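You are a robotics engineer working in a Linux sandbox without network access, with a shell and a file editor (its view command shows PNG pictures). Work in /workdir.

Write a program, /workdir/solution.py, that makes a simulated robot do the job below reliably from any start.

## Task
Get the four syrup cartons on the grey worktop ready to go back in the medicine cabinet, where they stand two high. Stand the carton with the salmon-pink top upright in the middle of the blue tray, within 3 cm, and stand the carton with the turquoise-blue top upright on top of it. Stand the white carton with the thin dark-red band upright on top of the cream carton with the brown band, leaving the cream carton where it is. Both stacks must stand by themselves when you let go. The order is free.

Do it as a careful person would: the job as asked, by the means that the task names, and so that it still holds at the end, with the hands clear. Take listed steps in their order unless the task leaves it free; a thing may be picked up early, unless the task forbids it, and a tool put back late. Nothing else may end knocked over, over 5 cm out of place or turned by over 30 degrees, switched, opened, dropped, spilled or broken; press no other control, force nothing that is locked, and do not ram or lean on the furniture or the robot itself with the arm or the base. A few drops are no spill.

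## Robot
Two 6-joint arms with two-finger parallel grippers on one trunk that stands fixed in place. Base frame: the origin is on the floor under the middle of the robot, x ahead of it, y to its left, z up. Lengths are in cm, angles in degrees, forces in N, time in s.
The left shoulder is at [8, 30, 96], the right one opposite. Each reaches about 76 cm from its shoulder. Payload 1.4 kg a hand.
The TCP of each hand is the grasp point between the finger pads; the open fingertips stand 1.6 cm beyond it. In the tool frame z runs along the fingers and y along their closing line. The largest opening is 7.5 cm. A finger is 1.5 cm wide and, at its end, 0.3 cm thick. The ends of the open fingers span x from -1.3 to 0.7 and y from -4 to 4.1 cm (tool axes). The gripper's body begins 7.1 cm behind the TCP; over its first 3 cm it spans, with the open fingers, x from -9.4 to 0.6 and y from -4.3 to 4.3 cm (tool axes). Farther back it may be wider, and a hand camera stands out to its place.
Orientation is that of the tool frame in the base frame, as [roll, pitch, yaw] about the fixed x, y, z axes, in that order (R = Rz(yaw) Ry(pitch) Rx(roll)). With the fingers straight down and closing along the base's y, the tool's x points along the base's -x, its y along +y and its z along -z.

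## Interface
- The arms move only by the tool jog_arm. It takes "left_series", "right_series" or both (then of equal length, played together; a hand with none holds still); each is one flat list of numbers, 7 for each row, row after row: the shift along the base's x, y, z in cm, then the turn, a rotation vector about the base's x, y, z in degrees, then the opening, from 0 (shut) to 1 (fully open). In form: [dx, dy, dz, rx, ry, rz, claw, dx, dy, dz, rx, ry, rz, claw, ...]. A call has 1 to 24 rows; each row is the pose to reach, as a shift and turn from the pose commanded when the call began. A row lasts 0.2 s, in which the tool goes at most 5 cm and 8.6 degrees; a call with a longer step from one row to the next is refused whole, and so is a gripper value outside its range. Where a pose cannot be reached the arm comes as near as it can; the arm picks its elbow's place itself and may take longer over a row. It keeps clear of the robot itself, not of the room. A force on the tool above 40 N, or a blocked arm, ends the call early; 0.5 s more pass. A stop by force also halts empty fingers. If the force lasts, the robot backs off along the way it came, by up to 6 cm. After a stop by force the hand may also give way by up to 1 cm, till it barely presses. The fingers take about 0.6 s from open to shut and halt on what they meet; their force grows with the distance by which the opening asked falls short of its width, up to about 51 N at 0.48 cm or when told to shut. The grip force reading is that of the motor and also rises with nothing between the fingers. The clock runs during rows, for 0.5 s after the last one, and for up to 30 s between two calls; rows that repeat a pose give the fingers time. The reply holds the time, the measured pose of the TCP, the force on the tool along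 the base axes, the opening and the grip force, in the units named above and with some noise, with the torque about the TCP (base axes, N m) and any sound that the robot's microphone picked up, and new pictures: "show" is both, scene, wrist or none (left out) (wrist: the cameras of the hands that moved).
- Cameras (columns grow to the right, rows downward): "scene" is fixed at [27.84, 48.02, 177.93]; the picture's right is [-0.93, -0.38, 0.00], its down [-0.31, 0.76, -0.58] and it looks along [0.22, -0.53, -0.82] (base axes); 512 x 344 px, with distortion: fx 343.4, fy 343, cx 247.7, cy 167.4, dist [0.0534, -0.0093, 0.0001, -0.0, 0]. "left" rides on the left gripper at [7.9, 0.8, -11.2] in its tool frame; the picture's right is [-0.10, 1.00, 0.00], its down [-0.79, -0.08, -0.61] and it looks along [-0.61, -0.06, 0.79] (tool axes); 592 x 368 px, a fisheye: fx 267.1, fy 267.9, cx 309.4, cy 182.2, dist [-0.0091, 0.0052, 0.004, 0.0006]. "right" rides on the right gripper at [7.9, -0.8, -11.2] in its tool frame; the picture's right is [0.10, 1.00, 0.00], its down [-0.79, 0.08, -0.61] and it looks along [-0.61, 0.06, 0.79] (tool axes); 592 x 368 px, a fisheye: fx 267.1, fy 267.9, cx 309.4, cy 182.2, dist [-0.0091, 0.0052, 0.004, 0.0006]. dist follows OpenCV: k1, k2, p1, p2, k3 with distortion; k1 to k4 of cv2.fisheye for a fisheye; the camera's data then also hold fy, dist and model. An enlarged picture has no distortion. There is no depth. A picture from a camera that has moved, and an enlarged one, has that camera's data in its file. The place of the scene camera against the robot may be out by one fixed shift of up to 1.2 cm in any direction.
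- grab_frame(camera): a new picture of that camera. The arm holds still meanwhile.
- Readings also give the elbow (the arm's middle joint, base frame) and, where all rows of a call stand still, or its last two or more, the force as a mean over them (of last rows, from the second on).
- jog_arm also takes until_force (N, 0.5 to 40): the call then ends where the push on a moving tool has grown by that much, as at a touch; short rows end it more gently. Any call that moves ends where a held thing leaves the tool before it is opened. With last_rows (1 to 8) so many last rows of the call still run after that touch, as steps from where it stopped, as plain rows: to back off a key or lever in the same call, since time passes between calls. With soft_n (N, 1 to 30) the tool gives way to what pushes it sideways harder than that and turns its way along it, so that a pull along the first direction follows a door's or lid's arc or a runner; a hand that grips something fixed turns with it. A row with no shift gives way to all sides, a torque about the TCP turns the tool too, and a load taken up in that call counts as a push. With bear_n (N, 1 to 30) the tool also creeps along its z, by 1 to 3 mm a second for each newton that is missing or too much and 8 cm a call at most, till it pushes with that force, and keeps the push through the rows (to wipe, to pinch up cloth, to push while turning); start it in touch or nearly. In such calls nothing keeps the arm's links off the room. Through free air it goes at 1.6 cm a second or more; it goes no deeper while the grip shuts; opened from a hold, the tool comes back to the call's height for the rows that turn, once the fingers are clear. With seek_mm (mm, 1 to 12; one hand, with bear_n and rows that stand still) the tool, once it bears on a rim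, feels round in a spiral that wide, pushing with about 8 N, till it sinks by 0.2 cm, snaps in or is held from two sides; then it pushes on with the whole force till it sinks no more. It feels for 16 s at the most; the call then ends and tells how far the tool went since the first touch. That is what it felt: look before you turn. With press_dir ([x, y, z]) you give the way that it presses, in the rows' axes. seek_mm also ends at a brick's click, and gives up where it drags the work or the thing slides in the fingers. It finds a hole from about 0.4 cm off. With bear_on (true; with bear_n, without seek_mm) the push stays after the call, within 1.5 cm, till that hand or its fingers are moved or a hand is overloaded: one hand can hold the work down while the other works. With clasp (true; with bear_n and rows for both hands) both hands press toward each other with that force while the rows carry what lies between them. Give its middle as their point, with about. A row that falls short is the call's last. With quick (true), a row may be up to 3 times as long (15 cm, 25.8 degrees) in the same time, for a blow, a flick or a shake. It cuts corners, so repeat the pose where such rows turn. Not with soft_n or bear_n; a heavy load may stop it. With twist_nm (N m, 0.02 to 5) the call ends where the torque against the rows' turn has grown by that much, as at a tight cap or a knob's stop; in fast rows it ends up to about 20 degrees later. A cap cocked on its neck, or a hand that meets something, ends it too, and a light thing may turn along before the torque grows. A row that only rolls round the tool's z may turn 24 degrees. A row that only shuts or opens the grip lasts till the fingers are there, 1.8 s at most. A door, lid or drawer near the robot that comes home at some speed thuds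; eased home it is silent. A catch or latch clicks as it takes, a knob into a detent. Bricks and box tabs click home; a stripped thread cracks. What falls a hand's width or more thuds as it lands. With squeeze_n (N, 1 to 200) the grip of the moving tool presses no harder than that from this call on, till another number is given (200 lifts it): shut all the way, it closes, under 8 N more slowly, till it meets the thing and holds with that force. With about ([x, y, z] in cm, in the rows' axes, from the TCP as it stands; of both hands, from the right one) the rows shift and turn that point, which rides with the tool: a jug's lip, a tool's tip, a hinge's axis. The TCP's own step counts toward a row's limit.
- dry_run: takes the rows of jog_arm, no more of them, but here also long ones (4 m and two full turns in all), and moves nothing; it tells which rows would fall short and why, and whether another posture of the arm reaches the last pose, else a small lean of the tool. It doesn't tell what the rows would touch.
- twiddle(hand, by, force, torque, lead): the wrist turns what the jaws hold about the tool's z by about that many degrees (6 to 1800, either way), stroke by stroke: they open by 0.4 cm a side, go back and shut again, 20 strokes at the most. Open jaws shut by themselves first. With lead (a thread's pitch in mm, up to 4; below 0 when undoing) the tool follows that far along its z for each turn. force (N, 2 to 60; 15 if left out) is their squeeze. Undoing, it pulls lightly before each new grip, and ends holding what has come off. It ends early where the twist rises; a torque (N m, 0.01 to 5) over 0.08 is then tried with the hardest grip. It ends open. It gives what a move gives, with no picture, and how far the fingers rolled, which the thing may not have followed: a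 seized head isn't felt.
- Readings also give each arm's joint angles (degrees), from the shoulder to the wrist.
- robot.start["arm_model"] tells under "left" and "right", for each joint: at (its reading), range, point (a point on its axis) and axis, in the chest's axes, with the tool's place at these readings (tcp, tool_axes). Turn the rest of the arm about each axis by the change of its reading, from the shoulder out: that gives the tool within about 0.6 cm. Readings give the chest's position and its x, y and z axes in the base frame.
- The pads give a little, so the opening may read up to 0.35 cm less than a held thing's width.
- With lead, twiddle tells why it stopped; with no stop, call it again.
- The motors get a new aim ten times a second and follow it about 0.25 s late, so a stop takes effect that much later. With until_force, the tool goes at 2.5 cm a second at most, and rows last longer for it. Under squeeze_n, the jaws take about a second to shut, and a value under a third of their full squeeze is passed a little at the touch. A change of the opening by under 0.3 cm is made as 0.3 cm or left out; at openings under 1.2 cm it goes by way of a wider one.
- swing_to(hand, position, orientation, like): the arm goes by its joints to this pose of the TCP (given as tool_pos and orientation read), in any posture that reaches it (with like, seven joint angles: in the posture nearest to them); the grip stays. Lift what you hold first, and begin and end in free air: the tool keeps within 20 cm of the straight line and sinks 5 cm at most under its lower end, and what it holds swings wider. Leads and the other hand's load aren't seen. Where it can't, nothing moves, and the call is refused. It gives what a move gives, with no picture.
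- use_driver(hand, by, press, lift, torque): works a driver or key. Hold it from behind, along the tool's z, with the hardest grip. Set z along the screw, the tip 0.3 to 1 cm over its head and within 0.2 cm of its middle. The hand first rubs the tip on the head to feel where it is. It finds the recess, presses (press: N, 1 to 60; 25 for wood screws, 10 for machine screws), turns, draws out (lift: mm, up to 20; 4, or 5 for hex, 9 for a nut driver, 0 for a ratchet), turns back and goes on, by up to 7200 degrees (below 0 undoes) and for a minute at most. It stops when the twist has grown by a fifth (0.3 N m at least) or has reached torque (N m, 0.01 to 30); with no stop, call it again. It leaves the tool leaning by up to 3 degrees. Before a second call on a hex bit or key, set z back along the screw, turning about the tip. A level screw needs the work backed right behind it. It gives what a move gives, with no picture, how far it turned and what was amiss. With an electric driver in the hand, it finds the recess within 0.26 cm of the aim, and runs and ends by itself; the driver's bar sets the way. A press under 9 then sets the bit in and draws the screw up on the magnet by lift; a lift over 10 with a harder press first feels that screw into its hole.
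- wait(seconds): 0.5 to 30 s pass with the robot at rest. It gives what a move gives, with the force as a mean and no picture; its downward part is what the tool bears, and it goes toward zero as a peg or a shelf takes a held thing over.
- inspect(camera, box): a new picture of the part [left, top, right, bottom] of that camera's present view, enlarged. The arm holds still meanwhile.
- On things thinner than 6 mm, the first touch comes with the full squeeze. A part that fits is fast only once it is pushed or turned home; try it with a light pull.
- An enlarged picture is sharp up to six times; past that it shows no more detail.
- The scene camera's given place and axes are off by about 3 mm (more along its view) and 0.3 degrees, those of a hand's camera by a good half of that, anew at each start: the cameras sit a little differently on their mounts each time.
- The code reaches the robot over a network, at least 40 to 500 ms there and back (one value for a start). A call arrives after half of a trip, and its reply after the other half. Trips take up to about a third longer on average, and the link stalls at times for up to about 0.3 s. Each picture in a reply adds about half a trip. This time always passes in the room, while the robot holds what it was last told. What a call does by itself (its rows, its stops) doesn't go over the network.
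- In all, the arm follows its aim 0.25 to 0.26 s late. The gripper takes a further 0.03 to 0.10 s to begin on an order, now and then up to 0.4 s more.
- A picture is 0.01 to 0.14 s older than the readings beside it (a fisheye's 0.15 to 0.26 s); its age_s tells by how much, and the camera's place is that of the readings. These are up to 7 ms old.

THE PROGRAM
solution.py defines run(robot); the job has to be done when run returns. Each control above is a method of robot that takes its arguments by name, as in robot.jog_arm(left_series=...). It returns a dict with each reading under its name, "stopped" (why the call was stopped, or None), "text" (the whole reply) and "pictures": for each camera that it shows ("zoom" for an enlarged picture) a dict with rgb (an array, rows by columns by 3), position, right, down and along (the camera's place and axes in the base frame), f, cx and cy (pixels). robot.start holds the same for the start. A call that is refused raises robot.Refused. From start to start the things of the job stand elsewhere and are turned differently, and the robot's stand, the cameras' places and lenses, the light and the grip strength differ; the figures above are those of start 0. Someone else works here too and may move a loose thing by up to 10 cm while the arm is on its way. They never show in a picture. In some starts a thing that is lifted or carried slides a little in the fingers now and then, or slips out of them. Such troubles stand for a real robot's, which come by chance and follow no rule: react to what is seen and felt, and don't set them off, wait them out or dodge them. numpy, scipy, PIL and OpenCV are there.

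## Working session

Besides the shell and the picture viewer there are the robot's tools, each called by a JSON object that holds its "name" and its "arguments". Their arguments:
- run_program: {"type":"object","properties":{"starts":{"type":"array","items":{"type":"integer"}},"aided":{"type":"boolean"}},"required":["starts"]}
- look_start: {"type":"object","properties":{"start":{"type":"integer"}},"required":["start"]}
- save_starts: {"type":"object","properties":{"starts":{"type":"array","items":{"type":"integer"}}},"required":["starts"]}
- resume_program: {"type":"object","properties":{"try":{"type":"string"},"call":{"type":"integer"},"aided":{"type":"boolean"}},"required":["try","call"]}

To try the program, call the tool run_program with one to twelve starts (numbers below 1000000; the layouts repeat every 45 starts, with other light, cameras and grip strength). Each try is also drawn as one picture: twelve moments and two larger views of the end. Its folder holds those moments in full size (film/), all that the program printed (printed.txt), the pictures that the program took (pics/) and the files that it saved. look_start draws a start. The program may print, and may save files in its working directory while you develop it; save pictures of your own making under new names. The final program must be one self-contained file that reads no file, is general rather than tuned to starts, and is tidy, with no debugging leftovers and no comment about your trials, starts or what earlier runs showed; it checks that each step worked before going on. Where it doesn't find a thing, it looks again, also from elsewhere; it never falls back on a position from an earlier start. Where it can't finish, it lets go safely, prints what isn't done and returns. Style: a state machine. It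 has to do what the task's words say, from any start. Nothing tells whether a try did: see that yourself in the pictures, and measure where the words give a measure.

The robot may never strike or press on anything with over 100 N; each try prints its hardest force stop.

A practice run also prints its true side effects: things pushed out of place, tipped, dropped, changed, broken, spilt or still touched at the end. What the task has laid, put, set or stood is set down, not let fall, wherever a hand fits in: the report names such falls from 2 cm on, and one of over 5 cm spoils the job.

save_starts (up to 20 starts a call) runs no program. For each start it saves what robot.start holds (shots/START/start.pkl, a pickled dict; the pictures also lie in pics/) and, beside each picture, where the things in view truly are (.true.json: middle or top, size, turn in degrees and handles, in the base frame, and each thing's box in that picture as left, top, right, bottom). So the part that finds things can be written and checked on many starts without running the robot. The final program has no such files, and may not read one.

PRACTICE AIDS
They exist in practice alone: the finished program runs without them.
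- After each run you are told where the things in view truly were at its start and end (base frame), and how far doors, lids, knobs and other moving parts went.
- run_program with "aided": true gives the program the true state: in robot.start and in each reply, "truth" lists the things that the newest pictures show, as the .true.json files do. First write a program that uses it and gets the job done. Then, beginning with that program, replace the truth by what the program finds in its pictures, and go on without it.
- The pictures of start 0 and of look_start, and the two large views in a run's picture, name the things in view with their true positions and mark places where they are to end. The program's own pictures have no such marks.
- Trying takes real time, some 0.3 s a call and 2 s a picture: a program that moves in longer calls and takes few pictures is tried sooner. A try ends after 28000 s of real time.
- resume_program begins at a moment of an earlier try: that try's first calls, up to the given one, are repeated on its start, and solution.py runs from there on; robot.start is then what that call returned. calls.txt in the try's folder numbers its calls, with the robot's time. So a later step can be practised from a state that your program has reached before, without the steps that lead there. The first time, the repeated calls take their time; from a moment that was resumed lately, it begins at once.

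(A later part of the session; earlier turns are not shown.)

```bash
cd /workdir; cat dev/hooks.py dev/build.py dev/brief.sh dev/t_plan.py dev/t_search.py dev/common.py dev/rp.py dev/replay.py; ls runs | tail -20
```

```text
# ======================= development hooks =======================
import builtins, pickle, time, traceback, functools, copy
np.set_printoptions(precision=2, suppress=True, linewidth=200, floatmode='fixed')
_f = open('log.txt', 'w'); _LOG = []; _TRUTH = {}; _FITS = []; _G = {}; _SNAP = []
_NAMES = {'vitamin C syrup carton': 'pink', 'multivitamin carton': 'turquoise', 'allergy syrup carton': 'white', 'cough syrup carton': 'cream', 'blue stock tray': 'tray'}
def say(*a): builtins.print(*a, file=_f, flush=True)
def print(*a): say('PRINT', *a); builtins.print(*a)
def _truth(r):
    for t in r.get('truth', []):
        if t['name'] in _NAMES:
            n = _NAMES[t['name']]; old = _TRUTH.get(n); _TRUTH[n] = dict(t, call=len(_LOG) - 1)
class _Spy:
    def __init__(s, robot): s.r = robot; s.start = robot.start; s.Refused = robot.Refused; _truth(s.start); _LOG.append(('start', {}, s.start))
    def __getattr__(s, name):
        def call(**k):
            try: r = getattr(s.r, name)(**k)
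            except s.r.Refused as e: say('REFUSED', name, e); raise
            _LOG.append((name, k, r)); _truth(r); n = len(_LOG) - 1
            if name == 'jog_arm':
                for h in SIDES:
                    if h + '_series' in k:
                        rows = np.reshape(k[h + '_series'], (-1, 7)); R = lambda r: frame(r[h + '_tool_pos'], Rotation.from_euler('xyz', r[h + '_orientation'], degrees=True).as_matrix())
                        old = _G['job'].belief.read[h]; e = offset(moved(old, rows[-1, :6]), R(r))
                        extra = [l for l in r['text'].split('\n') if l and 'joints allow' not in l and not l.startswith(('left_', 'right_', 't:', 'chest', 'truth'))]
                        say(f"  #{n} t{r['t']} {h[0]} {len(rows)}r d{rows[-1, :3]} -> {R(r)[:3, 3]} err{e[:3]} {np.linalg.norm(e[3:]):.1f}deg sl{inverse(h, R(r))[1]:.2f} F{np.array(r[h + '_ft_force'])} o{r[h + '_opening']} g{r[h + '_gripper_force']}", {a: b for a, b in k.items() if 'series' not in a and a != 'squeeze_n'} or '', r['stopped'] or '', ' / '.join(extra)[:300])
            else: say(f'  #{n} {name}', k)
            return r
        return call
def _hook(owner, name, after):
    f = getattr(owner, name) if owner else globals()[name]
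    @functools.wraps(f)
    def g(*a, **k):
        t0 = time.process_time(); r = f(*a, **k); _G['dt'] = time.process_time() - t0; after(r, *a, **k); return r
    setattr(owner, name, g) if owner else globals().__setitem__(name, g)
def _err(name):
    b = _G['job'].belief
    if name not in _TRUTH or name not in b.anchor: return ''
    t = _TRUTH[name]; p = np.array(t.get('centre', t.get('top'))); T = b.pose(name); e = T[:3, 3] - p
    return f" T{'' if t['call'] == len(_LOG) - 1 else '(old)'} err{e[:2] if name == 'tray' else e}" + (f" tilt={t['tilt']}" if t.get('tilt') else '')
def _after_refine(fit, view, name, *a): _G.setdefault('fits', []).append(fit); _FITS.append((len(_LOG) - 1, view.camera, name, view.pose.copy(), fit.pose, fit.quality, fit.area))
def _fits():
    return ' '.join(f'q{f.quality:.2f}/{f.area:.0f}' for f in _G.pop('fits', []))
_take = Belief.take
def _take2(s, view, name, fit):
    expected, _, spread = s.expect(view, name); r = _take(s, view, name, fit)
    _G['innov'] = f"innov{offset(expected, fit.pose)} sd{np.sqrt(np.diag(spread))[:3]}" + ('' if r else ' GATED'); return r
Belief.take = _take2
_measure = Rig.measure
def _measure2(rig, view, name):
    if not _SNAP or _SNAP[-1][0] != len(_LOG) - 1: _SNAP.append((len(_LOG) - 1, view.camera, copy.deepcopy(rig.belief.__dict__), {k: v for k, v in rig.readings.items() if 'opening' in k}))
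    return _measure(rig, view, name)
Rig.measure = _measure2
def _after_measure(r, rig, view, name, *a):
    if r is None and not _G.get('fits'): return
    b = rig.belief; hand = ''
    if b.holder.get(name): T = np.linalg.inv(b.pose(name)) @ b.tool(b.holder[name]); hand = f' grip{T[:3, 3]} p{np.degrees(np.arcsin(-T[2, 2])):.1f} tilt{tilt(b.pose(name)):.1f} low{lowest(b.pose(name), HALF[name]):.2f}'
    say(f"     {view.camera} {name} {r} {_fits()} {_G.pop('innov', '')}{hand}{_err(name)}")
def _show(m):
    return f"{m.name[:2]} {m.side[0]} c{m.cost:.0f} p{np.degrees(np.arcsin(-m.grip[2, 2])):.0f} s{np.hypot(*m.grip[:2, 3]):.1f} b{HALF[m.name][2] - m.grip[2, 3]:.1f} l{tilt(m.target):.0f} {m.support}{m.target[:2, 3]}"
_hook(None, 'refine', _after_refine)
_hook(Rig, 'measure', _after_measure)
_hook(Rig, 'identify', lambda r, rig, cam, name, pose, *a: say(f"     identify {cam} {name} at{pose[:3, 3]} tilt{tilt(pose):.0f} {r} {_fits()} {_G.pop('innov', '')}{_err(name)}"))
_hook(None, 'fit_tray', lambda f, *a: _G.__setitem__('tray', f and f'q{f.quality:.2f} {f.pose[:2, 3]}'))
_hook(Rig, 'measure_tray', lambda r, rig, view: say(f"     tray {view.camera} {r} {_G.pop('tray', '')} {_G.pop('innov', '')}{_err('tray')}"))
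_hook(None, 'plan', lambda ms, *a, **k: say('  PLAN', ms if not ms else ' | '.join(map(_show, ms)), f"{_G['dt']:.1f}s"))
_hook(None, 'route', lambda r, *a: say(f"  route clear {r[1]:.1f} top {r[0][:, 2, 3].max():.0f} {_G['dt']:.1f}s"))
_init = Trouble.__init__
Trouble.__init__ = lambda s, *a: (say('TROUBLE', *a), _init(s, *a))[1]
def _state(name):
    f = getattr(Job, name)
    @functools.wraps(f)
    def g(s): say('==', name, s.move.name if s.move else ''); return f(s)
    setattr(Job, name, g)
for _n in ('clear_view survey choose approach grasp carry set_down release check verify finish recover give_up look_round').split():
    if hasattr(Job, _n): _state(_n)
def run(robot):
    job = _G['job'] = Job(_Spy(robot)); t0 = time.process_time()
    try: job.run()
    except Exception: say(traceback.format_exc()); builtins.print(traceback.format_exc()[-600:])
    finally:
        say('END cpu', round(time.process_time() - t0), 'calls', len(_LOG), {n: T[:3, 3] for n, T in job.belief.world().items()})
        for e in _LOG:
            for p in e[2].get('pictures', {}).values(): p['jpg'] = cv2.imencode('.jpg', p.pop('rgb'), [cv2.IMWRITE_JPEG_QUALITY, 95])[1]
        pickle.dump((_LOG, _FITS, _SNAP), open('log.pkl', 'wb'))
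import sys,glob,base64,textwrap,os
def source():
    s=''.join(open(f).read() for f in sorted(glob.glob('/workdir/src/[a-z]_*.py')))
    b=base64.b64encode(open('/workdir/dev/atlas.webp','rb').read()).decode()
    return s.replace('@@ATLAS@@','\n'.join(textwrap.wrap(b,116)))
if __name__=='__main__':
    s=source(); open('/workdir/dev/sol.py','w').write(s)
    if len(sys.argv)>1:
        for f in sys.argv[1:]:
            if f!='final': s+='\n\n'+open('/workdir/dev/'+f).read()
        open('/workdir/solution.py','w').write(s)
    print(s.count('\n'),'lines')
#!/bin/bash
# condensed log: brief.sh run [from-pattern] [to-pattern]
sed -e 's/innov\[[^]]*\] sd\[[^]]*\]//; s/ F\[[^]]*\]//; s/\[ \+/[/g; s/  */ /g' /workdir/runs/$1/log.txt | grep -v -e 'inspect' -e 'grab_frame' | cut -c1-${W:-170}
from t_search import *
def show(m,W):
    t=m.target@m.grip; return f"{m.name[:2]} {m.side[0]} c{m.cost:.0f} p{np.degrees(np.arcsin(-m.grip[2,2])):.0f} s{np.hypot(*m.grip[:2,3]):.1f} b{HALF[m.name][2]-m.grip[2,3]:.1f} l{tilt(m.target):.0f}"+(f" o{apart(upright(m.target,m.name,0),W['tray']):.1f}" if m.support=='tray' else '')+('' if m.support else f' STOP{m.target[:2,3].round()}')
if __name__=='__main__':
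  for s in eval(sys.argv[1]):
    W=truth_world(load(s)[1]); t0=time.time()
    ms=plan(W,known_worktop(W)) or []
    print(s,f'{sum(m.cost for m in ms):.0f}',' | '.join(show(m,W) for m in ms),f'{time.time()-t0:.1f}s',flush=True)
import os; os.environ['OMP_NUM_THREADS']='1'
from common import *
from sol import *
import time
np.set_printoptions(precision=2,suppress=True,linewidth=170)
NAMES={'vitamin C syrup carton':'pink','multivitamin carton':'turquoise','allergy syrup carton':'white','cough syrup carton':'cream'}
def truth_world(T):
    W={NAMES[k]:frame(t['centre'],turn([0,0,t['yaw']])) for k,t in T.items() if k in NAMES}
    t=T['blue stock tray']; p=t.get('top',t.get('centre')); W['tray']=frame([p[0],p[1],89.5],turn([0,0,t['yaw']+(90 if t['size'][0]<t['size'][1] else 0)]))
    return W
def readpose(r,h): return frame(r[h+'_tool_pos'],Rotation.from_euler('xyz',r[h+'_orientation'],degrees=True).as_matrix())
if __name__=='__main__':
  rng=np.random.default_rng(0); errs=pickle.load(open('scene_err.pkl','rb'))
  for path in sorted(glob.glob('../runs/00[67]_*')):
    L=runlog(path); W=truth_world(truth_of(L))
    for tag,r,_ in L:
        if 'left_tool_pos' in r: last=r
        if tag!='start' and 'scene' in r.get('pictures',{}): break
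    v=View('scene',r['pictures']['scene']); v.cover([arm_spheres(h,readpose(last,h),7.5) for h in SIDES],[])
    x=errs[path]; v.pose=moved(v.given,-x[:6])
    t0=time.time(); f=fit_tray(v); e=offset(W['tray'],f.pose); print(path[-11:],'tray',e[:2],round((e[5]+90)%180-90,1),round(f.quality,2),f.area,round(time.time()-t0,2),end=' | ')
    for n in SIZES:
        t0=time.time(); P=frame(field(1.5)[:,None]+UP*(WORKTOP+HALF[n][2]),turn(np.outer(np.arange(0,360,22.5),UP))).reshape(-1,4,4)
        B=sift(v,n,P,np.diag([.5,.5,0,0,0,8.])**2,3,rng); s=likeness(v,n,np.array(B+[W[n]]),.5)[0]
        print(n[:2],[f'{apart(b,W[n]):.1f}/{offset(b,W[n])[5]:.0f}' for b in B[:1]],s,end=' ')
    print(round(time.time()-t0,2))
import pickle, json, numpy as np, cv2
def load(s):
    d=pickle.load(open(f'/workdir/shots/{s}/start.pkl','rb'))
    T={}
    for c in ('left','right','scene'):
        for t in json.load(open(f'/workdir/shots/{s}/pics/000_{c}.true.json'))['things']:
            T[t['name']]=t
    return d,T
def save(n,im): cv2.imwrite(f'/workdir/view/{n}.png',np.ascontiguousarray(im[...,::-1]))
import glob,sys
def runlog(path): return pickle.load(open(path+'/log.pkl','rb'))
def truth_of(log):
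    T={}
    for e in log:
        for t in e[1].get('truth',[]): T.setdefault(t['name'],t)
    return T
def tile(ims,n,size=None):
    size=size or (ims[0].shape[1],ims[0].shape[0])
    ims=[cv2.resize(i,size,interpolation=cv2.INTER_AREA) if (i.shape[1],i.shape[0])!=size else i for i in ims]
    while len(ims)%n: ims.append(np.zeros_like(ims[0]))
    return np.vstack([np.hstack(ims[i:i+n]) for i in range(0,len(ims),n)])
from replay import *
import copy
np.set_printoptions(precision=2,suppress=True,linewidth=200,floatmode='fixed')
NAMES={'vitamin C syrup carton':'pink','multivitamin carton':'turquoise','allergy syrup carton':'white','cough syrup carton':'cream','blue stock tray':'tray'}
def full(path):
    LOG,FITS,SNAP=pickle.load(open(f'/workdir/runs/{path}/log.pkl','rb'))
    return LOG,FITS,SNAP
def rig_at(LOG,snap):
    i,cam,b,rd=snap
    rig=Rig.__new__(Rig); rig.belief=Belief(); rig.belief.__dict__.update(copy.deepcopy(b)); rig.readings=dict(rd)
    p=dict(picture_of(LOG,i,cam)); p['rgb']=cv2.imdecode(p['jpg'],1)
    return rig,rig.aimed(View(cam,p))
def truth_at(LOG,i): return {NAMES[t['name']]:t for t in LOG[i][2].get('truth',[]) if t['name'] in NAMES}
def faces_image(view,name,pose,res=24):
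    out=[]
    for f in PRINTS[name]:
        if f.facing(pose,view.eye)<.2: continue
        n=np.rint(f.size*res).astype(int); a,b=np.meshgrid(*((np.arange(k)+.5)/k-.5 for k in n))
        P=apply(pose,f.centre+np.stack([a,b],-1)*f.size@[f.right,f.down]); uv=view.pixels(P)
        im=cv2.remap(view.picture['rgb'],uv,None,cv2.INTER_CUBIC); fr=cv2.remap(view.free,uv,None,cv2.INTER_NEAREST)
        lg=np.log(im.astype(np.float32)+10); lg=lg-cv2.GaussianBlur(lg.mean(2),(0,0),20)[...,None]; im=np.uint8(np.clip(170*np.exp(1.5*lg),0,255)); im[fr==0,1]//=2
        lg=np.pad(f.colours,((1,1),(1,1),(0,0)),'edge')@np.linalg.inv(np.float32([[0.33, 1, -0.5], [0.34, -1, -0.5], [0.33, 0, 1]])); lg=cv2.resize(lg,n.tolist(),interpolation=cv2.INTER_CUBIC); lg=lg-cv2.GaussianBlur(lg.mean(2),(0,0),20)[...,None]
        both=np.hstack([im,np.uint8(np.clip(170*np.exp(1.5*lg),0,255))]); out.append(np.pad(both,((0,int(11.5*res)-len(both)),(0,6),(0,0))))
    return np.hstack(out)
import pickle,sys,cv2,numpy as np
from common import save,tile
import sol
from sol import *
def loadrun(path):
    LOG,FITS=pickle.load(open(f'/workdir/runs/{path}/log.pkl','rb'))[:2]
    for e in LOG:
        for p in e[2].get('pictures',{}).values(): p['rgb']=cv2.imdecode(p['jpg'],1)
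    return LOG,FITS
def picture_of(LOG,i,cam):
    P=LOG[i][2]['pictures']; return P['zoom'] if 'zoom' in P else P[cam]
def draw(im,view,pose,half,col=(0,255,0)):
    C=np.array(list(product((-1,1),repeat=3)))
    for i in range(8):
        for j in range(i):
            if (C[i]!=C[j]).sum()==1:
                pts=view.pixels(apply(pose,np.linspace(C[i],C[j],8)*half)); cv2.polylines(im,[np.int32(pts*16)],False,col,1,cv2.LINE_AA,4)
if __name__=='__main__':
    LOG,FITS=loadrun(sys.argv[1]); want=eval(sys.argv[2]); ims=[]
    for i in want:
        F=[f for f in FITS if f[0]==i]
        p=picture_of(LOG,i,F[0][1]); v=View(F[0][1],p); im=p['rgb'].copy()
        for f in F:
            v.pose=f[3]; draw(im,v,f[4],HALF[f[2]],(0,255,0) if f[5]>.5 else (255,0,0))
        cv2.putText(im,str(i),(5,20),0,.6,(255,255,0),2); ims.append(im)
    save('a',tile(ims,3,(592,384)))
007_start35
007_start39
007_start48
008_start29
009_start3
009_start5
009_start6
009_start7
010_start14
010_start17
010_start18
010_start21
010_start27
010_start32
010_start33
010_start37
010_start40
010_start42
010_start44
010_start7
```

```bash
cd /workdir/dev; sed -i 's/upright(/rested(/' t_plan.py; python build.py hooks.py; (python t_plan.py "range(0,45,2)" > /tmp/p0.txt &  python t_plan.py "range(1,45,2)" > /tmp/p1.txt; wait); sort -n /tmp/p0.txt /tmp/p1.txt | cut -c1-200
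```

```text
1519 lines
0 37 wh l c0 p32 s0.0 b3.5 l0 | pi r c20 p15 s1.2 b2.5 l4 o2.3 | tu r c16 p11 s0.6 b1.5 l8 0.9s
1 26 wh l c0 p32 s0.0 b3.5 l0 | pi r c11 p11 s0.6 b1.5 l0 o2.3 | tu r c16 p11 s0.6 b1.5 l8 1.5s
2 27 wh l c2 p32 s0.0 b3.5 l0 | pi r c10 p11 s0.6 b1.5 l0 o2.3 | tu r c15 p11 s0.6 b1.5 l8 1.9s
3 5 pi l c1 p42 s0.0 b3.5 l0 o0.0 | tu l c3 p15 s0.0 b1.5 l0 | wh l c2 p42 s0.0 b3.5 l0 2.8s
4 27 pi r c15 p20 s1.2 b2.5 l4 o2.3 | wh l c1 p32 s0.0 b3.5 l0 | tu r c11 p11 s1.2 b1.5 l4 1.1s
5 16 wh l c0 p32 s0.0 b3.5 l0 | pi r c4 p15 s0.6 b2.5 l0 o1.2 | tu r c12 p11 s1.2 b1.5 l4 1.8s
6 14 wh l c0 p42 s0.0 b3.5 l0 | pi r c6 p15 s0.0 b2.5 l0 o1.2 | tu r c8 p11 s0.6 b1.5 l4 1.8s
7 8 wh l c0 p32 s0.0 b3.5 l0 | pi r c2 p20 s0.0 b3.5 l0 o0.0 | tu r c6 p11 s0.6 b1.5 l0 1.9s
8 16 pi r c14 p32 s1.2 b1.5 l0 o0.0 | tu r c1 p25 s0.0 b3.5 l0 | wh r c1 p32 s0.0 b3.5 l0 1.6s
9 19 pi r c8 p15 s0.6 b2.5 l0 o2.3 | tu r c10 p11 s1.2 b1.5 l4 | wh r c0 p32 s0.0 b3.5 l0 1.4s
10 5 pi l c1 p20 s0.0 b3.5 l0 o0.0 | wh l c2 p42 s0.0 b3.5 l0 | tu r c3 p20 s0.0 b2.5 l0 2.1s
11 32 pi l c8 p11 s0.0 b1.5 l0 o2.3 | wh l c1 p32 s0.0 b3.5 l0 | tu r c15 p55 s0.0 b3.5 l0 STOP[ 54. -25.] | tu l c9 p11 s0.6 b1.5 l4 29.3s
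12 45 pi r c19 p42 s0.0 b1.5 l0 STOP[ 63. -10.] | pi l c9 p11 s0.0 b1.5 l0 o2.3 | wh r c1 p32 s0.0 b3.5 l0 | tu l c15 p11 s0.6 b1.5 l8 7.5s
13 18 wh l c0 p32 s0.0 b3.5 l0 | pi r c15 p20 s0.6 b3.5 l0 o0.0 | tu r c4 p11 s0.0 b1.5 l0 1.2s
14 9 wh l c1 p32 s0.0 b3.5 l0 | pi r c8 p42 s0.0 b1.5 l4 o1.2 | tu r c0 p25 s0.0 b3.5 l0 1.5s
15 35 wh l c1 p32 s0.0 b3.5 l0 | pi r c19 p20 s1.2 b3.5 l4 o2.3 | tu r c15 p11 s0.6 b1.5 l8 1.3s
16 12 wh r c1 p32 s0.0 b3.5 l0 | pi r c9 p25 s0.0 b1.5 l0 o0.0 | tu r c3 p15 s0.0 b1.5 l0 2.1s
17 7 wh l c1 p42 s0.0 b3.5 l0 | pi r c2 p20 s0.0 b3.5 l0 o1.2 | tu r c5 p11 s0.6 b1.5 l0 1.8s
18 19 wh r c0 p25 s0.0 b3.5 l0 | pi r c8 p11 s0.0 b1.5 l0 o2.3 | tu r c11 p11 s1.2 b1.5 l4 1.3s
19 12 wh l c1 p32 s0.0 b3.5 l0 | pi r c3 p15 s0.0 b2.5 l0 o1.2 | tu r c9 p11 s0.0 b1.5 l4 1.8s
20 8 wh l c1 p25 s0.0 b3.5 l0 | pi r c3 p32 s0.0 b2.5 l0 o1.2 | tu r c4 p20 s0.0 b3.5 l0 1.7s
21 17 wh l c0 p32 s0.0 b3.5 l0 | pi r c12 p25 s1.2 b1.5 l0 o2.3 | tu r c5 p11 s0.0 b1.5 l0 1.5s
22 12 wh l c0 p32 s0.0 b3.5 l0 | pi r c3 p15 s0.0 b2.5 l0 o0.0 | tu r c8 p11 s0.6 b1.5 l4 1.4s
23 12 wh r c2 p32 s0.0 b3.5 l0 | pi r c2 p15 s0.0 b2.5 l0 o1.2 | tu r c8 p11 s0.0 b1.5 l4 1.5s
24 23 pi r c15 p7 s0.0 b1.5 l0 o2.3 | tu r c6 p11 s0.6 b1.5 l0 | wh l c1 p25 s0.0 b3.5 l0 1.9s
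25 17 pi r c5 p11 s0.0 b1.5 l0 o1.2 | tu r c11 p11 s1.2 b1.5 l4 | wh l c0 p32 s0.0 b3.5 l0 1.1s
26 13 pi r c4 p15 s0.0 b2.5 l0 o1.2 | wh r c1 p42 s0.0 b3.5 l0 | tu r c8 p11 s0.6 b1.5 l4 2.0s
27 1 pi l c0 p32 s0.0 b3.5 l0 o0.0 | tu l c0 p25 s0.0 b3.5 l0 | wh l c1 p42 s0.0 b3.5 l0 1.5s
28 38 pi l c15 p42 s0.0 b1.5 l0 STOP[48.  8.] | wh r c0 p32 s0.0 b3.5 l0 | pi r c7 p15 s0.6 b2.5 l0 o2.3 | tu r c15 p11 s0.6 b1.5 l4 10.2s
29 4 pi r c1 p32 s0.0 b1.5 l0 o0.0 | wh r c1 p42 s0.0 b3.5 l0 | tu r c1 p25 s0.0 b3.5 l0 1.2s
30 25 pi l c9 p11 s0.6 b1.5 l0 o2.3 | tu l c14 p11 s0.6 b1.5 l8 | wh l c2 p42 s0.0 b1.5 l0 1.5s
31 19 pi r c12 p25 s1.2 b2.5 l0 o2.3 | wh l c1 p32 s0.0 b3.5 l0 | tu r c7 p11 s0.0 b1.5 l4 1.2s
32 15 wh r c13 p42 s0.6 b1.5 l0 | pi r c2 p32 s0.0 b2.5 l0 o0.0 | tu r c0 p25 s0.0 b3.5 l0 2.2s
33 38 pi l c16 p42 s0.0 b1.5 l0 STOP[57. -4.] | wh l c0 p32 s0.0 b3.5 l0 | pi r c9 p11 s0.6 b1.5 l0 o2.3 | tu r c14 p11 s0.6 b1.5 l8 5.9s
34 14 wh r c1 p25 s0.0 b3.5 l0 | pi r c9 p25 s0.6 b1.5 l0 o2.3 | tu r c4 p11 s0.0 b1.5 l0 1.4s
35 28 pi r c18 p15 s0.6 b1.5 l0 o1.2 | tu r c8 p11 s0.0 b1.5 l4 | wh r c1 p25 s0.0 b3.5 l0 1.5s
36 6 pi r c1 p25 s0.0 b2.5 l0 o0.0 | wh l c1 p25 s0.0 b3.5 l0 | tu r c4 p15 s0.0 b2.5 l0 1.8s
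37 17 wh l c0 p32 s0.0 b3.5 l0 | pi r c8 p15 s0.6 b2.5 l0 o2.3 | tu r c9 p11 s0.6 b1.5 l4 1.1s
38 17 pi r c10 p25 s1.2 b2.5 l0 o0.0 | wh r c0 p32 s0.0 b3.5 l0 | tu l c6 p11 s0.0 b1.5 l0 1.9s
39 13 wh l c1 p32 s0.0 b3.5 l0 | pi r c6 p20 s0.6 b3.5 l0 o2.3 | tu r c5 p11 s0.6 b1.5 l0 1.2s
40 5 pi r c1 p42 s0.6 b3.5 l0 o0.0 | tu r c2 p25 s0.0 b3.5 l0 | wh r c2 p42 s0.0 b3.5 l0 1.0s
41 41 pi r c13 p55 s0.0 b2.5 l0 STOP[ 54. -16.] | pi r c14 p11 s0.6 b1.5 l4 o2.3 | wh l c1 p32 s0.0 b3.5 l0 | tu r c13 p11 s1.2 b1.5 l4 12.0s
42 15 wh l c0 p32 s0.0 b3.5 l0 | pi r c8 p15 s0.6 b2.5 l0 o2.3 | tu r c6 p11 s0.6 b1.5 l0 1.8s
43 31 pi r c17 p20 s0.6 b1.5 l4 o2.3 | wh r c0 p32 s0.0 b3.5 l0 | tu r c14 p11 s0.6 b1.5 l8 1.4s
44 37 wh l c0 p32 s0.0 b3.5 l0 | tu r c23 p25 s1.2 b3.5 l0 STOP[57. 11.] | pi r c9 p25 s0.6 b1.5 l0 o2.3 | tu r c5 p11 s0.0 b1.5 l0 4.2s
```

{"name": "run_program", "arguments": {"starts": [0,1,2,4,8,11,12,13], "aided": true}}

```text
start 0: the program ran to its end; ended at 189 s after 113 calls; force stops 0; side effects: none; picture: runs/011_start0/film.png
truly, at the start (base frame, cm): vitamin C syrup carton middle [55.6, -17.0, 92.7], turned -153.0 degrees; blue stock tray top [81.3, -9.5, 87.3], turned -91.0 degrees; multivitamin carton middle [65.0, -26.6, 92.5], turned 149.0 degrees; allergy syrup carton middle [59.7, 12.5, 92.3], turned -118.0 degrees; cough syrup carton middle [49.5, -1.4, 92.3], turned 161.0 degrees; top supply chest drawer middle [69.2, -10.0, 74.4], slid to 0.0 (shut 0.0, open 44.5)
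truly, at the end (base frame, cm): vitamin C syrup carton middle [79.7, -9.4, 93.1], turned -176.0 degrees; blue stock tray top [81.4, -9.5, 87.3], turned -91.0 degrees; multivitamin carton middle [80.0, -9.7, 104.3], turned -164.0 degrees; allergy syrup carton middle [49.6, -1.6, 103.0], turned -109.0 degrees; cough syrup carton middle [49.5, -1.4, 92.3], turned 161.0 degrees
truly, parts that move: top supply chest drawer slides from 0 (shut) to 445 (open) mm: 0 at the start, 0 to 0 on the way, 0 at the end; second supply chest drawer slides from 0 (shut) to 445 (open) mm: 0 at the start, 0 to 0 on the way, 0 at the end
Both stacks stand.

start 1: the program ran to its end; ended at 196 s after 117 calls; force stops 0; side effects: none; picture: runs/011_start1/film.png
truly, at the start (base frame, cm): vitamin C syrup carton middle [57.3, -12.4, 92.7], turned 67.0 degrees; blue stock tray top [82.8, -17.7, 87.3], turned 171.0 degrees; multivitamin carton middle [64.7, -36.3, 92.5], turned -48.0 degrees; allergy syrup carton middle [53.8, 16.1, 92.3], turned -104.0 degrees; cough syrup carton middle [59.2, -3.6, 92.3], turned 62.0 degrees; top supply chest drawer middle [64.2, -10.0, 74.4], slid to 0.0 (shut 0.0, open 44.5); second supply chest drawer middle [64.2, -10.0, 60.9], slid to 0.0 (shut 0.0, open 44.5); blue stock tray middle [82.8, -17.7, 89.5], turned 171.0 degrees
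truly, at the end (base frame, cm): vitamin C syrup carton middle [81.0, -18.0, 93.1], turned 9.0 degrees; blue stock tray top [82.8, -17.7, 87.3], turned 171.0 degrees; multivitamin carton middle [81.6, -17.8, 104.3], turned 9.0 degrees; allergy syrup carton middle [59.4, -4.0, 103.0], turned -118.0 degrees; cough syrup carton middle [59.2, -3.6, 92.3], turned 62.0 degrees
truly, parts that move: top supply chest drawer slides from 0 (shut) to 445 (open) mm: 0 at the start, 0 to 0 on the way, 0 at the end; second supply chest drawer slides from 0 (shut) to 445 (open) mm: 0 at the start, 0 to 0 on the way, 0 at the end
Both stacks stand.

start 2: the program ran to its end; ended at 278 s after 148 calls; force stops 0; side effects: none; picture: runs/011_start2/film.png
truly, at the start (base frame, cm): vitamin C syrup carton middle [54.4, -8.5, 92.7], turned -132.0 degrees; blue stock tray top [76.9, 2.3, 87.3], turned 21.0 degrees; multivitamin carton middle [65.7, -21.8, 92.5], turned -180.0 degrees; allergy syrup carton middle [55.0, 13.0, 92.3], turned -69.0 degrees; cough syrup carton middle [56.9, 5.6, 92.3], turned -79.0 degrees; top supply chest drawer middle [74.2, -5.0, 74.4], slid to 0.0 (shut 0.0, open 44.5)
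truly, at the end (base frame, cm): vitamin C syrup carton middle [74.9, 2.7, 93.1], turned -155.0 degrees; multivitamin carton middle [75.1, 2.7, 104.3], turned -123.0 degrees; allergy syrup carton middle [57.1, 5.5, 103.0], turned 11.0 degrees; cough syrup carton middle [56.9, 5.6, 92.3], turned -79.0 degrees
truly, parts that move: top supply chest drawer slides from 0 (shut) to 445 (open) mm: 0 at the start, 0 to 0 on the way, 0 at the end; second supply chest drawer slides from 0 (shut) to 445 (open) mm: 0 at the start, 0 to 0 on the way, 0 at the end
Both stacks stand.

start 4: the program ran to its end; ended at 169 s after 119 calls; force stops 0; side effects: none; picture: runs/011_start4/film.png
truly, at the start (base frame, cm): vitamin C syrup carton middle [50.7, -9.7, 92.7], turned -164.0 degrees; blue stock tray top [77.6, -2.0, 87.3], turned 101.0 degrees; multivitamin carton middle [56.8, -30.3, 92.5], turned -76.0 degrees; allergy syrup carton middle [53.3, 9.6, 92.3], turned 150.0 degrees; cough syrup carton middle [53.9, -0.2, 92.3], turned -1.0 degrees; top supply chest drawer middle [69.2, -10.0, 74.4], slid to 0.0 (shut 0.0, open 44.5)
truly, at the end (base frame, cm): vitamin C syrup carton middle [75.9, -2.6, 93.1], turned -159.0 degrees; blue stock tray top [77.7, -2.0, 87.3], turned 101.0 degrees; multivitamin carton middle [76.3, -2.4, 104.3], turned -69.0 degrees; allergy syrup carton middle [53.9, -0.5, 103.0], turned 178.0 degrees; cough syrup carton middle [53.9, -0.2, 92.3], turned -1.0 degrees
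truly, parts that move: top supply chest drawer slides from 0 (shut) to 445 (open) mm: 0 at the start, 0 to 0 on the way, 0 at the end; second supply chest drawer slides from 0 (shut) to 445 (open) mm: 0 at the start, 0 to 0 on the way, 0 at the end
Both stacks stand.

start 8: the program ran to its end; ended at 159 s after 115 calls; force stops 0; side effects: none; picture: runs/011_start8/film.png
truly, at the start (base frame, cm): vitamin C syrup carton middle [46.9, -19.9, 92.7], turned 71.0 degrees; blue stock tray top [69.7, -22.4, 87.3], turned 152.0 degrees; multivitamin carton middle [50.4, -26.4, 92.5], turned -3.0 degrees; allergy syrup carton middle [64.4, 1.5, 92.3], turned -170.0 degrees; cough syrup carton middle [46.0, -10.9, 92.3], turned 50.0 degrees; blue stock tray middle [69.7, -22.4, 89.5], turned 152.0 degrees; top supply chest drawer middle [64.2, -5.0, 74.4], slid to 0.0 (shut 0.0, open 44.5)
truly, at the end (base frame, cm): vitamin C syrup carton middle [70.1, -22.4, 93.1], turned 121.0 degrees; blue stock tray top [69.8, -22.4, 87.3], turned 152.0 degrees; multivitamin carton middle [70.5, -22.6, 104.3], turned 19.0 degrees; allergy syrup carton middle [46.2, -10.8, 103.0], turned -131.0 degrees; cough syrup carton middle [46.0, -10.9, 92.3], turned 49.0 degrees
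truly, parts that move: top supply chest drawer slides from 0 (shut) to 445 (open) mm: 0 at the start, 0 to 0 on the way, 0 at the end; second supply chest drawer slides from 0 (shut) to 445 (open) mm: 0 at the start, 0 to 0 on the way, 0 at the end
Both stacks stand.

start 11: the program ran to its end; ended at 278 s after 150 calls; force stops 0; side effects: none; picture: runs/011_start11/film.png
truly, at the start (base frame, cm): vitamin C syrup carton middle [52.8, -21.9, 92.7], turned -138.0 degrees; blue stock tray top [78.7, 6.4, 87.3], turned 171.0 degrees; multivitamin carton middle [53.1, -32.2, 92.5], turned 24.0 degrees; allergy syrup carton middle [60.7, 21.0, 92.3], turned 54.0 degrees; cough syrup carton middle [49.1, -6.9, 92.3], turned -113.0 degrees; top supply chest drawer middle [64.2, -5.0, 74.4], slid to 0.0 (shut 0.0, open 44.5); second supply chest drawer middle [64.2, -5.0, 60.9], slid to 0.0 (shut 0.0, open 44.5)
truly, at the end (base frame, cm): vitamin C syrup carton middle [76.9, 7.0, 93.1], turned -108.0 degrees; blue stock tray top [78.8, 6.4, 87.3], turned 171.0 degrees; multivitamin carton middle [77.1, 7.0, 104.3], turned 72.0 degrees; allergy syrup carton middle [49.1, -7.1, 103.0], turned 67.0 degrees; cough syrup carton middle [49.1, -6.9, 92.3], turned -113.0 degrees
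truly, parts that move: top supply chest drawer slides from 0 (shut) to 445 (open) mm: 0 at the start, 0 to 0 on the way, 0 at the end; second supply chest drawer slides from 0 (shut) to 445 (open) mm: 0 at the start, 0 to 0 on the way, 0 at the end
Both stacks stand.

start 12: the program ran to its end; ended at 488 s after 285 calls; force stops 0; side effects: vitamin C syrup carton was let fall 5 cm into its place; picture: runs/011_start12/film.png
truly, at the start (base frame, cm): vitamin C syrup carton middle [52.6, 2.4, 92.7], turned 30.0 degrees; blue stock tray top [79.6, 6.1, 87.3], turned -180.0 degrees; multivitamin carton middle [50.6, -12.7, 92.5], turned -89.0 degrees; allergy syrup carton middle [54.3, 12.5, 92.3], turned 15.0 degrees; cough syrup carton middle [44.4, 1.1, 92.3], turned 90.0 degrees; top supply chest drawer middle [64.2, -5.0, 74.4], slid to 0.0 (shut 0.0, open 44.5); second supply chest drawer middle [64.2, -5.0, 60.9], slid to 0.0 (shut 0.0, open 44.5)
truly, at the end (base frame, cm): vitamin C syrup carton middle [78.1, 6.3, 93.1], turned 73.0 degrees; blue stock tray top [79.3, 6.1, 87.3], turned -180.0 degrees; multivitamin carton middle [78.5, 6.4, 104.3], turned -108.0 degrees; allergy syrup carton middle [44.5, 1.0, 103.0], turned 0.0 degrees; cough syrup carton middle [44.4, 1.1, 92.3], turned 90.0 degrees
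truly, parts that move: top supply chest drawer slides from 0 (shut) to 445 (open) mm: 0 at the start, 0 to 0 on the way, 0 at the end; second supply chest drawer slides from 0 (shut) to 445 (open) mm: 0 at the start, 0 to 0 on the way, 0 at the end
Setback: the left arm stopped: stopped in row 7 (left hand): the held thing left the tool; the commanded pose is now the measured one
Setback: the left arm stopped: stopped in row 7 (left hand): the held thing left the tool; the commanded pose is now the measured one
Setback: the carton didn't touch down where it should
Both stacks stand.

start 13: the program ran to its end; ended at 161 s after 110 calls; force stops 0; side effects: none; picture: runs/011_start13/film.png
truly, at the start (base frame, cm): vitamin C syrup carton middle [52.5, -17.4, 92.7], turned -99.0 degrees; blue stock tray top [73.2, -7.5, 87.3], turned -179.0 degrees; multivitamin carton middle [47.2, -25.1, 92.5], turned -67.0 degrees; allergy syrup carton middle [68.0, 18.8, 92.3], turned -18.0 degrees; cough syrup carton middle [58.4, 2.7, 92.3], turned -15.0 degrees; top supply chest drawer middle [54.2, -5.0, 74.4], slid to 0.0 (shut 0.0, open 44.5); second supply chest drawer middle [54.2, -5.0, 60.9], slid to 0.0 (shut 0.0, open 44.5)
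truly, at the end (base frame, cm): vitamin C syrup carton middle [73.8, -7.4, 93.1], turned -71.0 degrees; multivitamin carton middle [73.6, -7.3, 104.3], turned -72.0 degrees; allergy syrup carton middle [58.7, 2.6, 103.0], turned -15.0 degrees; cough syrup carton middle [58.4, 2.7, 92.3], turned -15.0 degrees
truly, parts that move: top supply chest drawer slides from 0 (shut) to 445 (open) mm: 0 at the start, 0 to 0 on the way, 0 at the end; second supply chest drawer slides from 0 (shut) to 445 (open) mm: 0 at the start, 0 to 0 on the way, 0 at the end
Both stacks stand.
```

```bash
cd /workdir; W=190 dev/brief.sh 011_start12 | grep -v -e '^ scene' -e '^ tray' -e '^ right' | awk '/TROUBLE/{c++} c<3' | sed -n '14,100p'
```

```text
 left turquoise True q0.67/24 T err[-0.70 -0.39 0.00]
== choose 
 PLAN pi r c20 p42 s0.0 b1.5 l0 None[63.00 -10.00] | pi l c7 p11 s0.0 b1.5 l0 tray[76.58 6.88] | wh r c1 p32 s0.0 b3.5 l0 cream[43.93 1.08] | tu l c11 p11 s1.2 b1.5 l4 pink[76.21 7.00] 5.2s
== approach pink
 route clear 3.6 top 113 0.1s
 #12 t34.8 r 24r d[25.40 32.27 -8.96] -> [52.29 1.92 103.33] err[-0.34 -0.27 0.08] 0.7deg sl4.27 o7.49 g0.1 
 #16 t38.9 r 4r d[0.00 0.00 0.00] -> [52.30 1.95 103.35] err[0.01 0.03 0.02] 0.1deg sl4.24 o7.49 g0.1 
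 #17 t40.9 r 6r d[-0.01 0.91 -1.58] -> [52.48 2.92 101.33] err[0.19 0.06 -0.44] 0.3deg sl5.28 o7.49 g0.0 
 #18 t42.3 r 3r d[-0.20 -0.07 0.44] -> [52.41 3.01 101.32] err[0.13 0.16 -0.45] 0.2deg sl5.29 o7.49 g0.1 
 #19 t43.8 r 3r d[-0.13 -0.16 0.45] -> [52.24 2.85 101.41] err[-0.04 -0.00 -0.36] 0.5deg sl5.28 o7.49 g0.1 
 #20 t45.2 r 3r d[0.04 0.00 0.36] -> [52.20 2.83 101.71] err[-0.08 -0.02 -0.06] 0.3deg sl5.24 o7.49 g0.0 
 #21 t47.6 r 8r d[0.11 0.04 -3.94] -> [52.27 2.81 98.36] err[-0.04 -0.06 0.59] 0.5deg sl7.14 o7.49 g0.1 
== grasp pink
 #23 t49.6 r 3r d[0.14 0.04 -0.58] -> [52.34 2.91 98.41] err[-0.07 0.06 0.63] 0.7deg sl7.15 o7.49 g0.1 
 #24 t51.2 r 4r d[0.07 -0.06 -0.63] -> [52.38 2.92 98.30] err[-0.03 0.07 0.52] 0.7deg sl7.17 o7.49 g0.1 
 #25 t55.0 r 4r d[0.00 0.00 0.00] -> [52.42 2.93 97.99] err[0.04 0.01 -0.31] 0.4deg sl7.12 o4.37 g17.8 
 #26 t57.0 r 6r d[-0.03 -0.02 3.50] -> [52.02 2.60 100.43] err[-0.37 -0.31 -1.06] 1.7deg sl5.65 o4.37 g17.8 
== choose pink
 PLAN pi r c13 p42 s0.1 b1.2 l0 None[63.00 -10.00] | pi l c7 p11 s0.0 b1.5 l0 tray[76.67 6.85] | wh r c1 p32 s0.0 b3.5 l0 cream[43.89 1.04] | tu l c12 p11 s1.2 b1.5 l4 pink[76.30 6.97] 3.2s
== carry pink
 route clear 2.1 top 114 0.1s
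 #28 t64.6 r 14r d[-1.25 -12.56 13.16] -> [51.00 -9.66 113.68] err[0.23 0.30 0.09] 0.4deg sl1.50 o4.37 g17.6 
 #29 t68.2 r 14r d[10.64 -1.75 -10.90] -> [61.29 -11.83 102.77] err[-0.35 -0.42 -0.01] 0.7deg sl1.76 o4.37 g18.2 
 left cream True q0.89/32 T err[-0.53 -0.05 0.06]
 left turquoise True q0.90/31 T err[-0.48 -0.01 0.00]
 left pink True q0.73/20 grip[0.04 0.14 4.45] p41.5 tilt0.8 low92.14 T err[-0.45 -0.01 -0.02] tilt=1
 left white True q0.87/10 T err[-0.57 0.07 0.04]
== set_down pink
 #33 t72.6 r 7r d[1.50 1.71 -2.65] -> [62.68 -10.12 100.01] err[-0.11 -0.00 -0.11] 0.3deg sl1.83 o4.37 g18.1 
 #34 t74.0 r 3r d[0.27 0.19 -0.50] -> [63.10 -9.90 99.86] err[0.15 0.03 0.35] 0.7deg sl1.87 o4.37 g18.6 
 #35 t75.4 r 3r d[0.02 0.09 -0.50] -> [63.25 -9.86 99.05] err[0.13 -0.05 -0.31] 0.3deg sl1.80 o4.37 g17.5 
 #36 t76.8 r 3r d[0.11 0.26 -0.50] -> [63.30 -9.58 98.61] err[-0.06 0.02 0.06] 0.2deg sl1.91 o4.37 g17.8 
 #37 t78.2 r 3r d[0.08 0.06 -0.50] -> [63.46 -9.46 98.26] err[0.08 0.06 0.15] 0.2deg sl2.01 o4.37 g18.5 
 #38 t79.6 r 3r d[-0.03 -0.02 -0.50] -> [63.58 -9.42 97.71] err[0.15 0.06 -0.05] 0.3deg sl2.20 o4.37 g17.6 
 #39 t81.2 r 3r d[-0.12 -0.05 -0.50] -> [63.49 -9.41 97.72] err[0.03 0.06 0.51] 0.6deg sl2.42 o4.37 g17.6 
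 #40 t82.6 r 3r d[-0.05 -0.06 -0.50] -> [63.50 -9.40 97.64] err[0.06 0.07 0.42] 0.8deg sl2.57 o4.37 g18.4 
 #41 t84.0 r 3r d[-0.06 -0.07 -0.50] -> [63.54 -9.40 97.61] err[0.10 0.07 0.47] 0.8deg sl2.58 o4.37 g17.3 
== release pink
 #43 t86.4 r 4r d[0.00 0.00 0.00] -> [63.54 -9.36 97.55] err[0.00 0.04 -0.06] 0.1deg sl2.58 o7.45 g0.0 
 #45 t90.0 r 11r d[-2.60 -2.64 6.95] -> [61.19 -11.72 103.00] err[0.25 0.28 -1.50] 1.0deg sl1.99 o7.45 g0.1 
== choose pink
 PLAN pi l c7 p11 s0.0 b1.5 l0 tray[76.75 6.99] | wh r c1 p32 s0.0 b3.5 l0 cream[43.84 1.13] | tu l c12 p11 s1.2 b1.5 l4 pink[76.38 7.11] 1.7s
 route clear 3.2 top 114 0.1s
 #46 t97.0 r 22r d[-33.97 -18.71 8.88] -> [27.17 -30.89 112.79] err[-0.05 -0.46 0.91] 0.9deg sl16.57 o7.45 g0.0 
== approach pink
 route clear 4.0 top 115 0.1s
 #47 t101.3 l 17r d[28.86 -12.74 2.24] -> [55.56 17.52 114.18] err[-0.42 0.15 -0.01] 0.8deg sl7.42 o7.49 g0.0 
 #48 t105.5 l 17r d[7.50 -28.21 -11.20] -> [63.33 -10.63 104.17] err[0.27 0.06 1.19] 1.4deg sl3.20 o7.49 g0.1 
 left pink True q0.00/0 q0.92/8 T err[-0.29 0.12 -0.00]
 #52 t109.3 l 4r d[0.00 0.00 0.00] -> [63.33 -10.64 104.12] err[0.00 -0.01 -0.05] 0.1deg sl3.18 o7.49 g0.0 
 #53 t111.5 l 7r d[0.25 0.79 -2.58] -> [63.44 -10.30 101.52] err[-0.14 -0.45 -0.02] 0.4deg sl3.86 o7.49 g0.0 
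 #54 t112.9 l 3r d[0.13 0.45 0.01] -> [63.62 -9.72 101.09] err[0.05 0.13 -0.44] 0.6deg sl3.90 o7.49 g0.1 
 #55 t114.4 l 3r d[-0.05 -0.14 0.44] -> [63.58 -9.77 101.12] err[0.01 0.09 -0.41] 0.5deg sl3.90 o7.49 g0.0 
 #56 t115.8 l 3r d[-0.01 -0.09 0.41] -> [63.63 -9.79 101.23] err[0.06 0.07 -0.30] 0.1deg sl3.93 o7.49 g0.2 
 #57 t118.2 l 8r d[-0.05 -0.07 -3.70] -> [63.46 -9.91 98.76] err[-0.12 -0.05 1.23] 0.8deg sl4.87 o7.49 g0.0 
== grasp pink
 left pink True q0.80/22 T err[-0.30 0.15 -0.00]
 left turquoise True q0.78/9 T err[-0.36 0.10 0.00]
 #59 t120.6 l 5r d[0.05 0.25 -1.18] -> [63.48 -9.82 97.43] err[-0.03 -0.16 -0.15] 0.3deg sl5.02 o7.49 g0.0 
 #60 t124.5 l 4r d[0.00 0.00 0.00] -> [63.51 -9.78 97.44] err[0.03 0.04 0.01] 0.2deg sl5.05 o4.41 g18.4 
 #61 t126.5 l 6r d[-0.00 0.00 3.50] -> [63.24 -9.61 97.67] err[-0.27 0.17 -3.27] 4.0deg sl4.34 o4.41 g17.9 
 left pink True q0.66/20 grip[0.05 -0.13 4.01] p10.6 tilt4.1 low87.15 T err[-0.23 0.32 0.10] tilt=4
 left turquoise True q0.89/9 T err[-0.34 0.12 0.00]
== choose pink
 PLAN pi l c6 p11 s0.1 b1.7 l0 tray[76.95 7.00] | wh r c1 p32 s0.0 b3.5 l0 cream[43.99 1.21] | tu l c12 p11 s1.2 b1.5 l4 pink[76.58 7.12] 1.0s
== carry pink
 route clear 3.0 top 110 0.1s
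 #63 t130.8 l 21r d[12.25 17.40 5.24] -> [64.41 -8.49 108.12] err[-11.08 -16.28 5.21] 26.0deg sl1.51 o2.3 g0.1 stopped in row 7 (left hand): the held thing left the tool; the commanded pose 
TROUBLE the left arm stopped: stopped in row 7 (left hand): the held thing left the tool; the commanded pose is now the measured one
PRINT Setback: the left arm stopped: stopped in row 7 (left hand): the held thing left the tool; the commanded pose is now the measured one
== recover pink
 #64 t133.0 l 4r d[0.00 0.00 0.00] -> [64.39 -8.49 108.09] err[-0.02 0.00 -0.03] 0.2deg sl1.47 o7.49 g0.0 
== survey pink
 identify scene pink at[63.55 -10.35 92.70] tilt0 True q0.78/24 q0.40/12 q0.25/8 q0.12/4 T err[-0.27 0.16 -0.00]
== choose pink
 PLAN pi l c8 p11 s0.0 b1.5 l0 tray[76.96 7.01] | wh r c1 p32 s0.0 b3.5 l0 cream[44.00 1.22] | tu l c12 p11 s1.2 b1.5 l4 pink[76.59 7.13] 1.6s
== approach pink
 route clear 4.1 top 107 0.1s
 #69 t139.7 l 5r d[-0.70 -1.83 -4.40] -> [63.87 -10.18 103.17] err[0.18 0.14 -0.52] 0.9deg sl2.83 o7.49 g0.1 
 left pink True q0.90/11 T err[-0.29 0.14 -0.00]
 #73 t143.4 l 4r d[0.00 0.00 0.00] -> [63.86 -10.19 103.16] err[-0.01 -0.01 -0.01] 0.0deg sl2.84 o7.49 g0.0 
 #74 t145.3 l 5r d[-0.21 -0.26 -1.44] -> [63.76 -10.41 101.99] err[0.11 0.04 0.27] 0.3deg sl3.29 o7.49 g0.0 
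 #75 t146.7 l 3r d[-0.11 -0.04 -0.27] -> [63.66 -10.39 101.26] err[0.01 0.06 -0.46] 0.2deg sl3.61 o7.49 g0.0 
 #76 t148.1 l 3r d[-0.01 -0.06 0.46] -> [63.65 -10.39 101.27] err[0.00 0.06 -0.45] 0.2deg sl3.62 o7.49 g0.0 
 #77 t149.5 l 3r d[-0.00 -0.06 0.45] -> [63.47 -10.59 101.60] err[-0.18 -0.14 -0.12] 0.3deg sl3.51 o7.49 g0.0 
 #78 t151.9 l 8r d[0.19 0.13 -3.88] -> [63.56 -10.54 100.01] err[-0.10 -0.08 2.29] 1.3deg sl4.29 o7.49 g0.0 
== grasp pink
```

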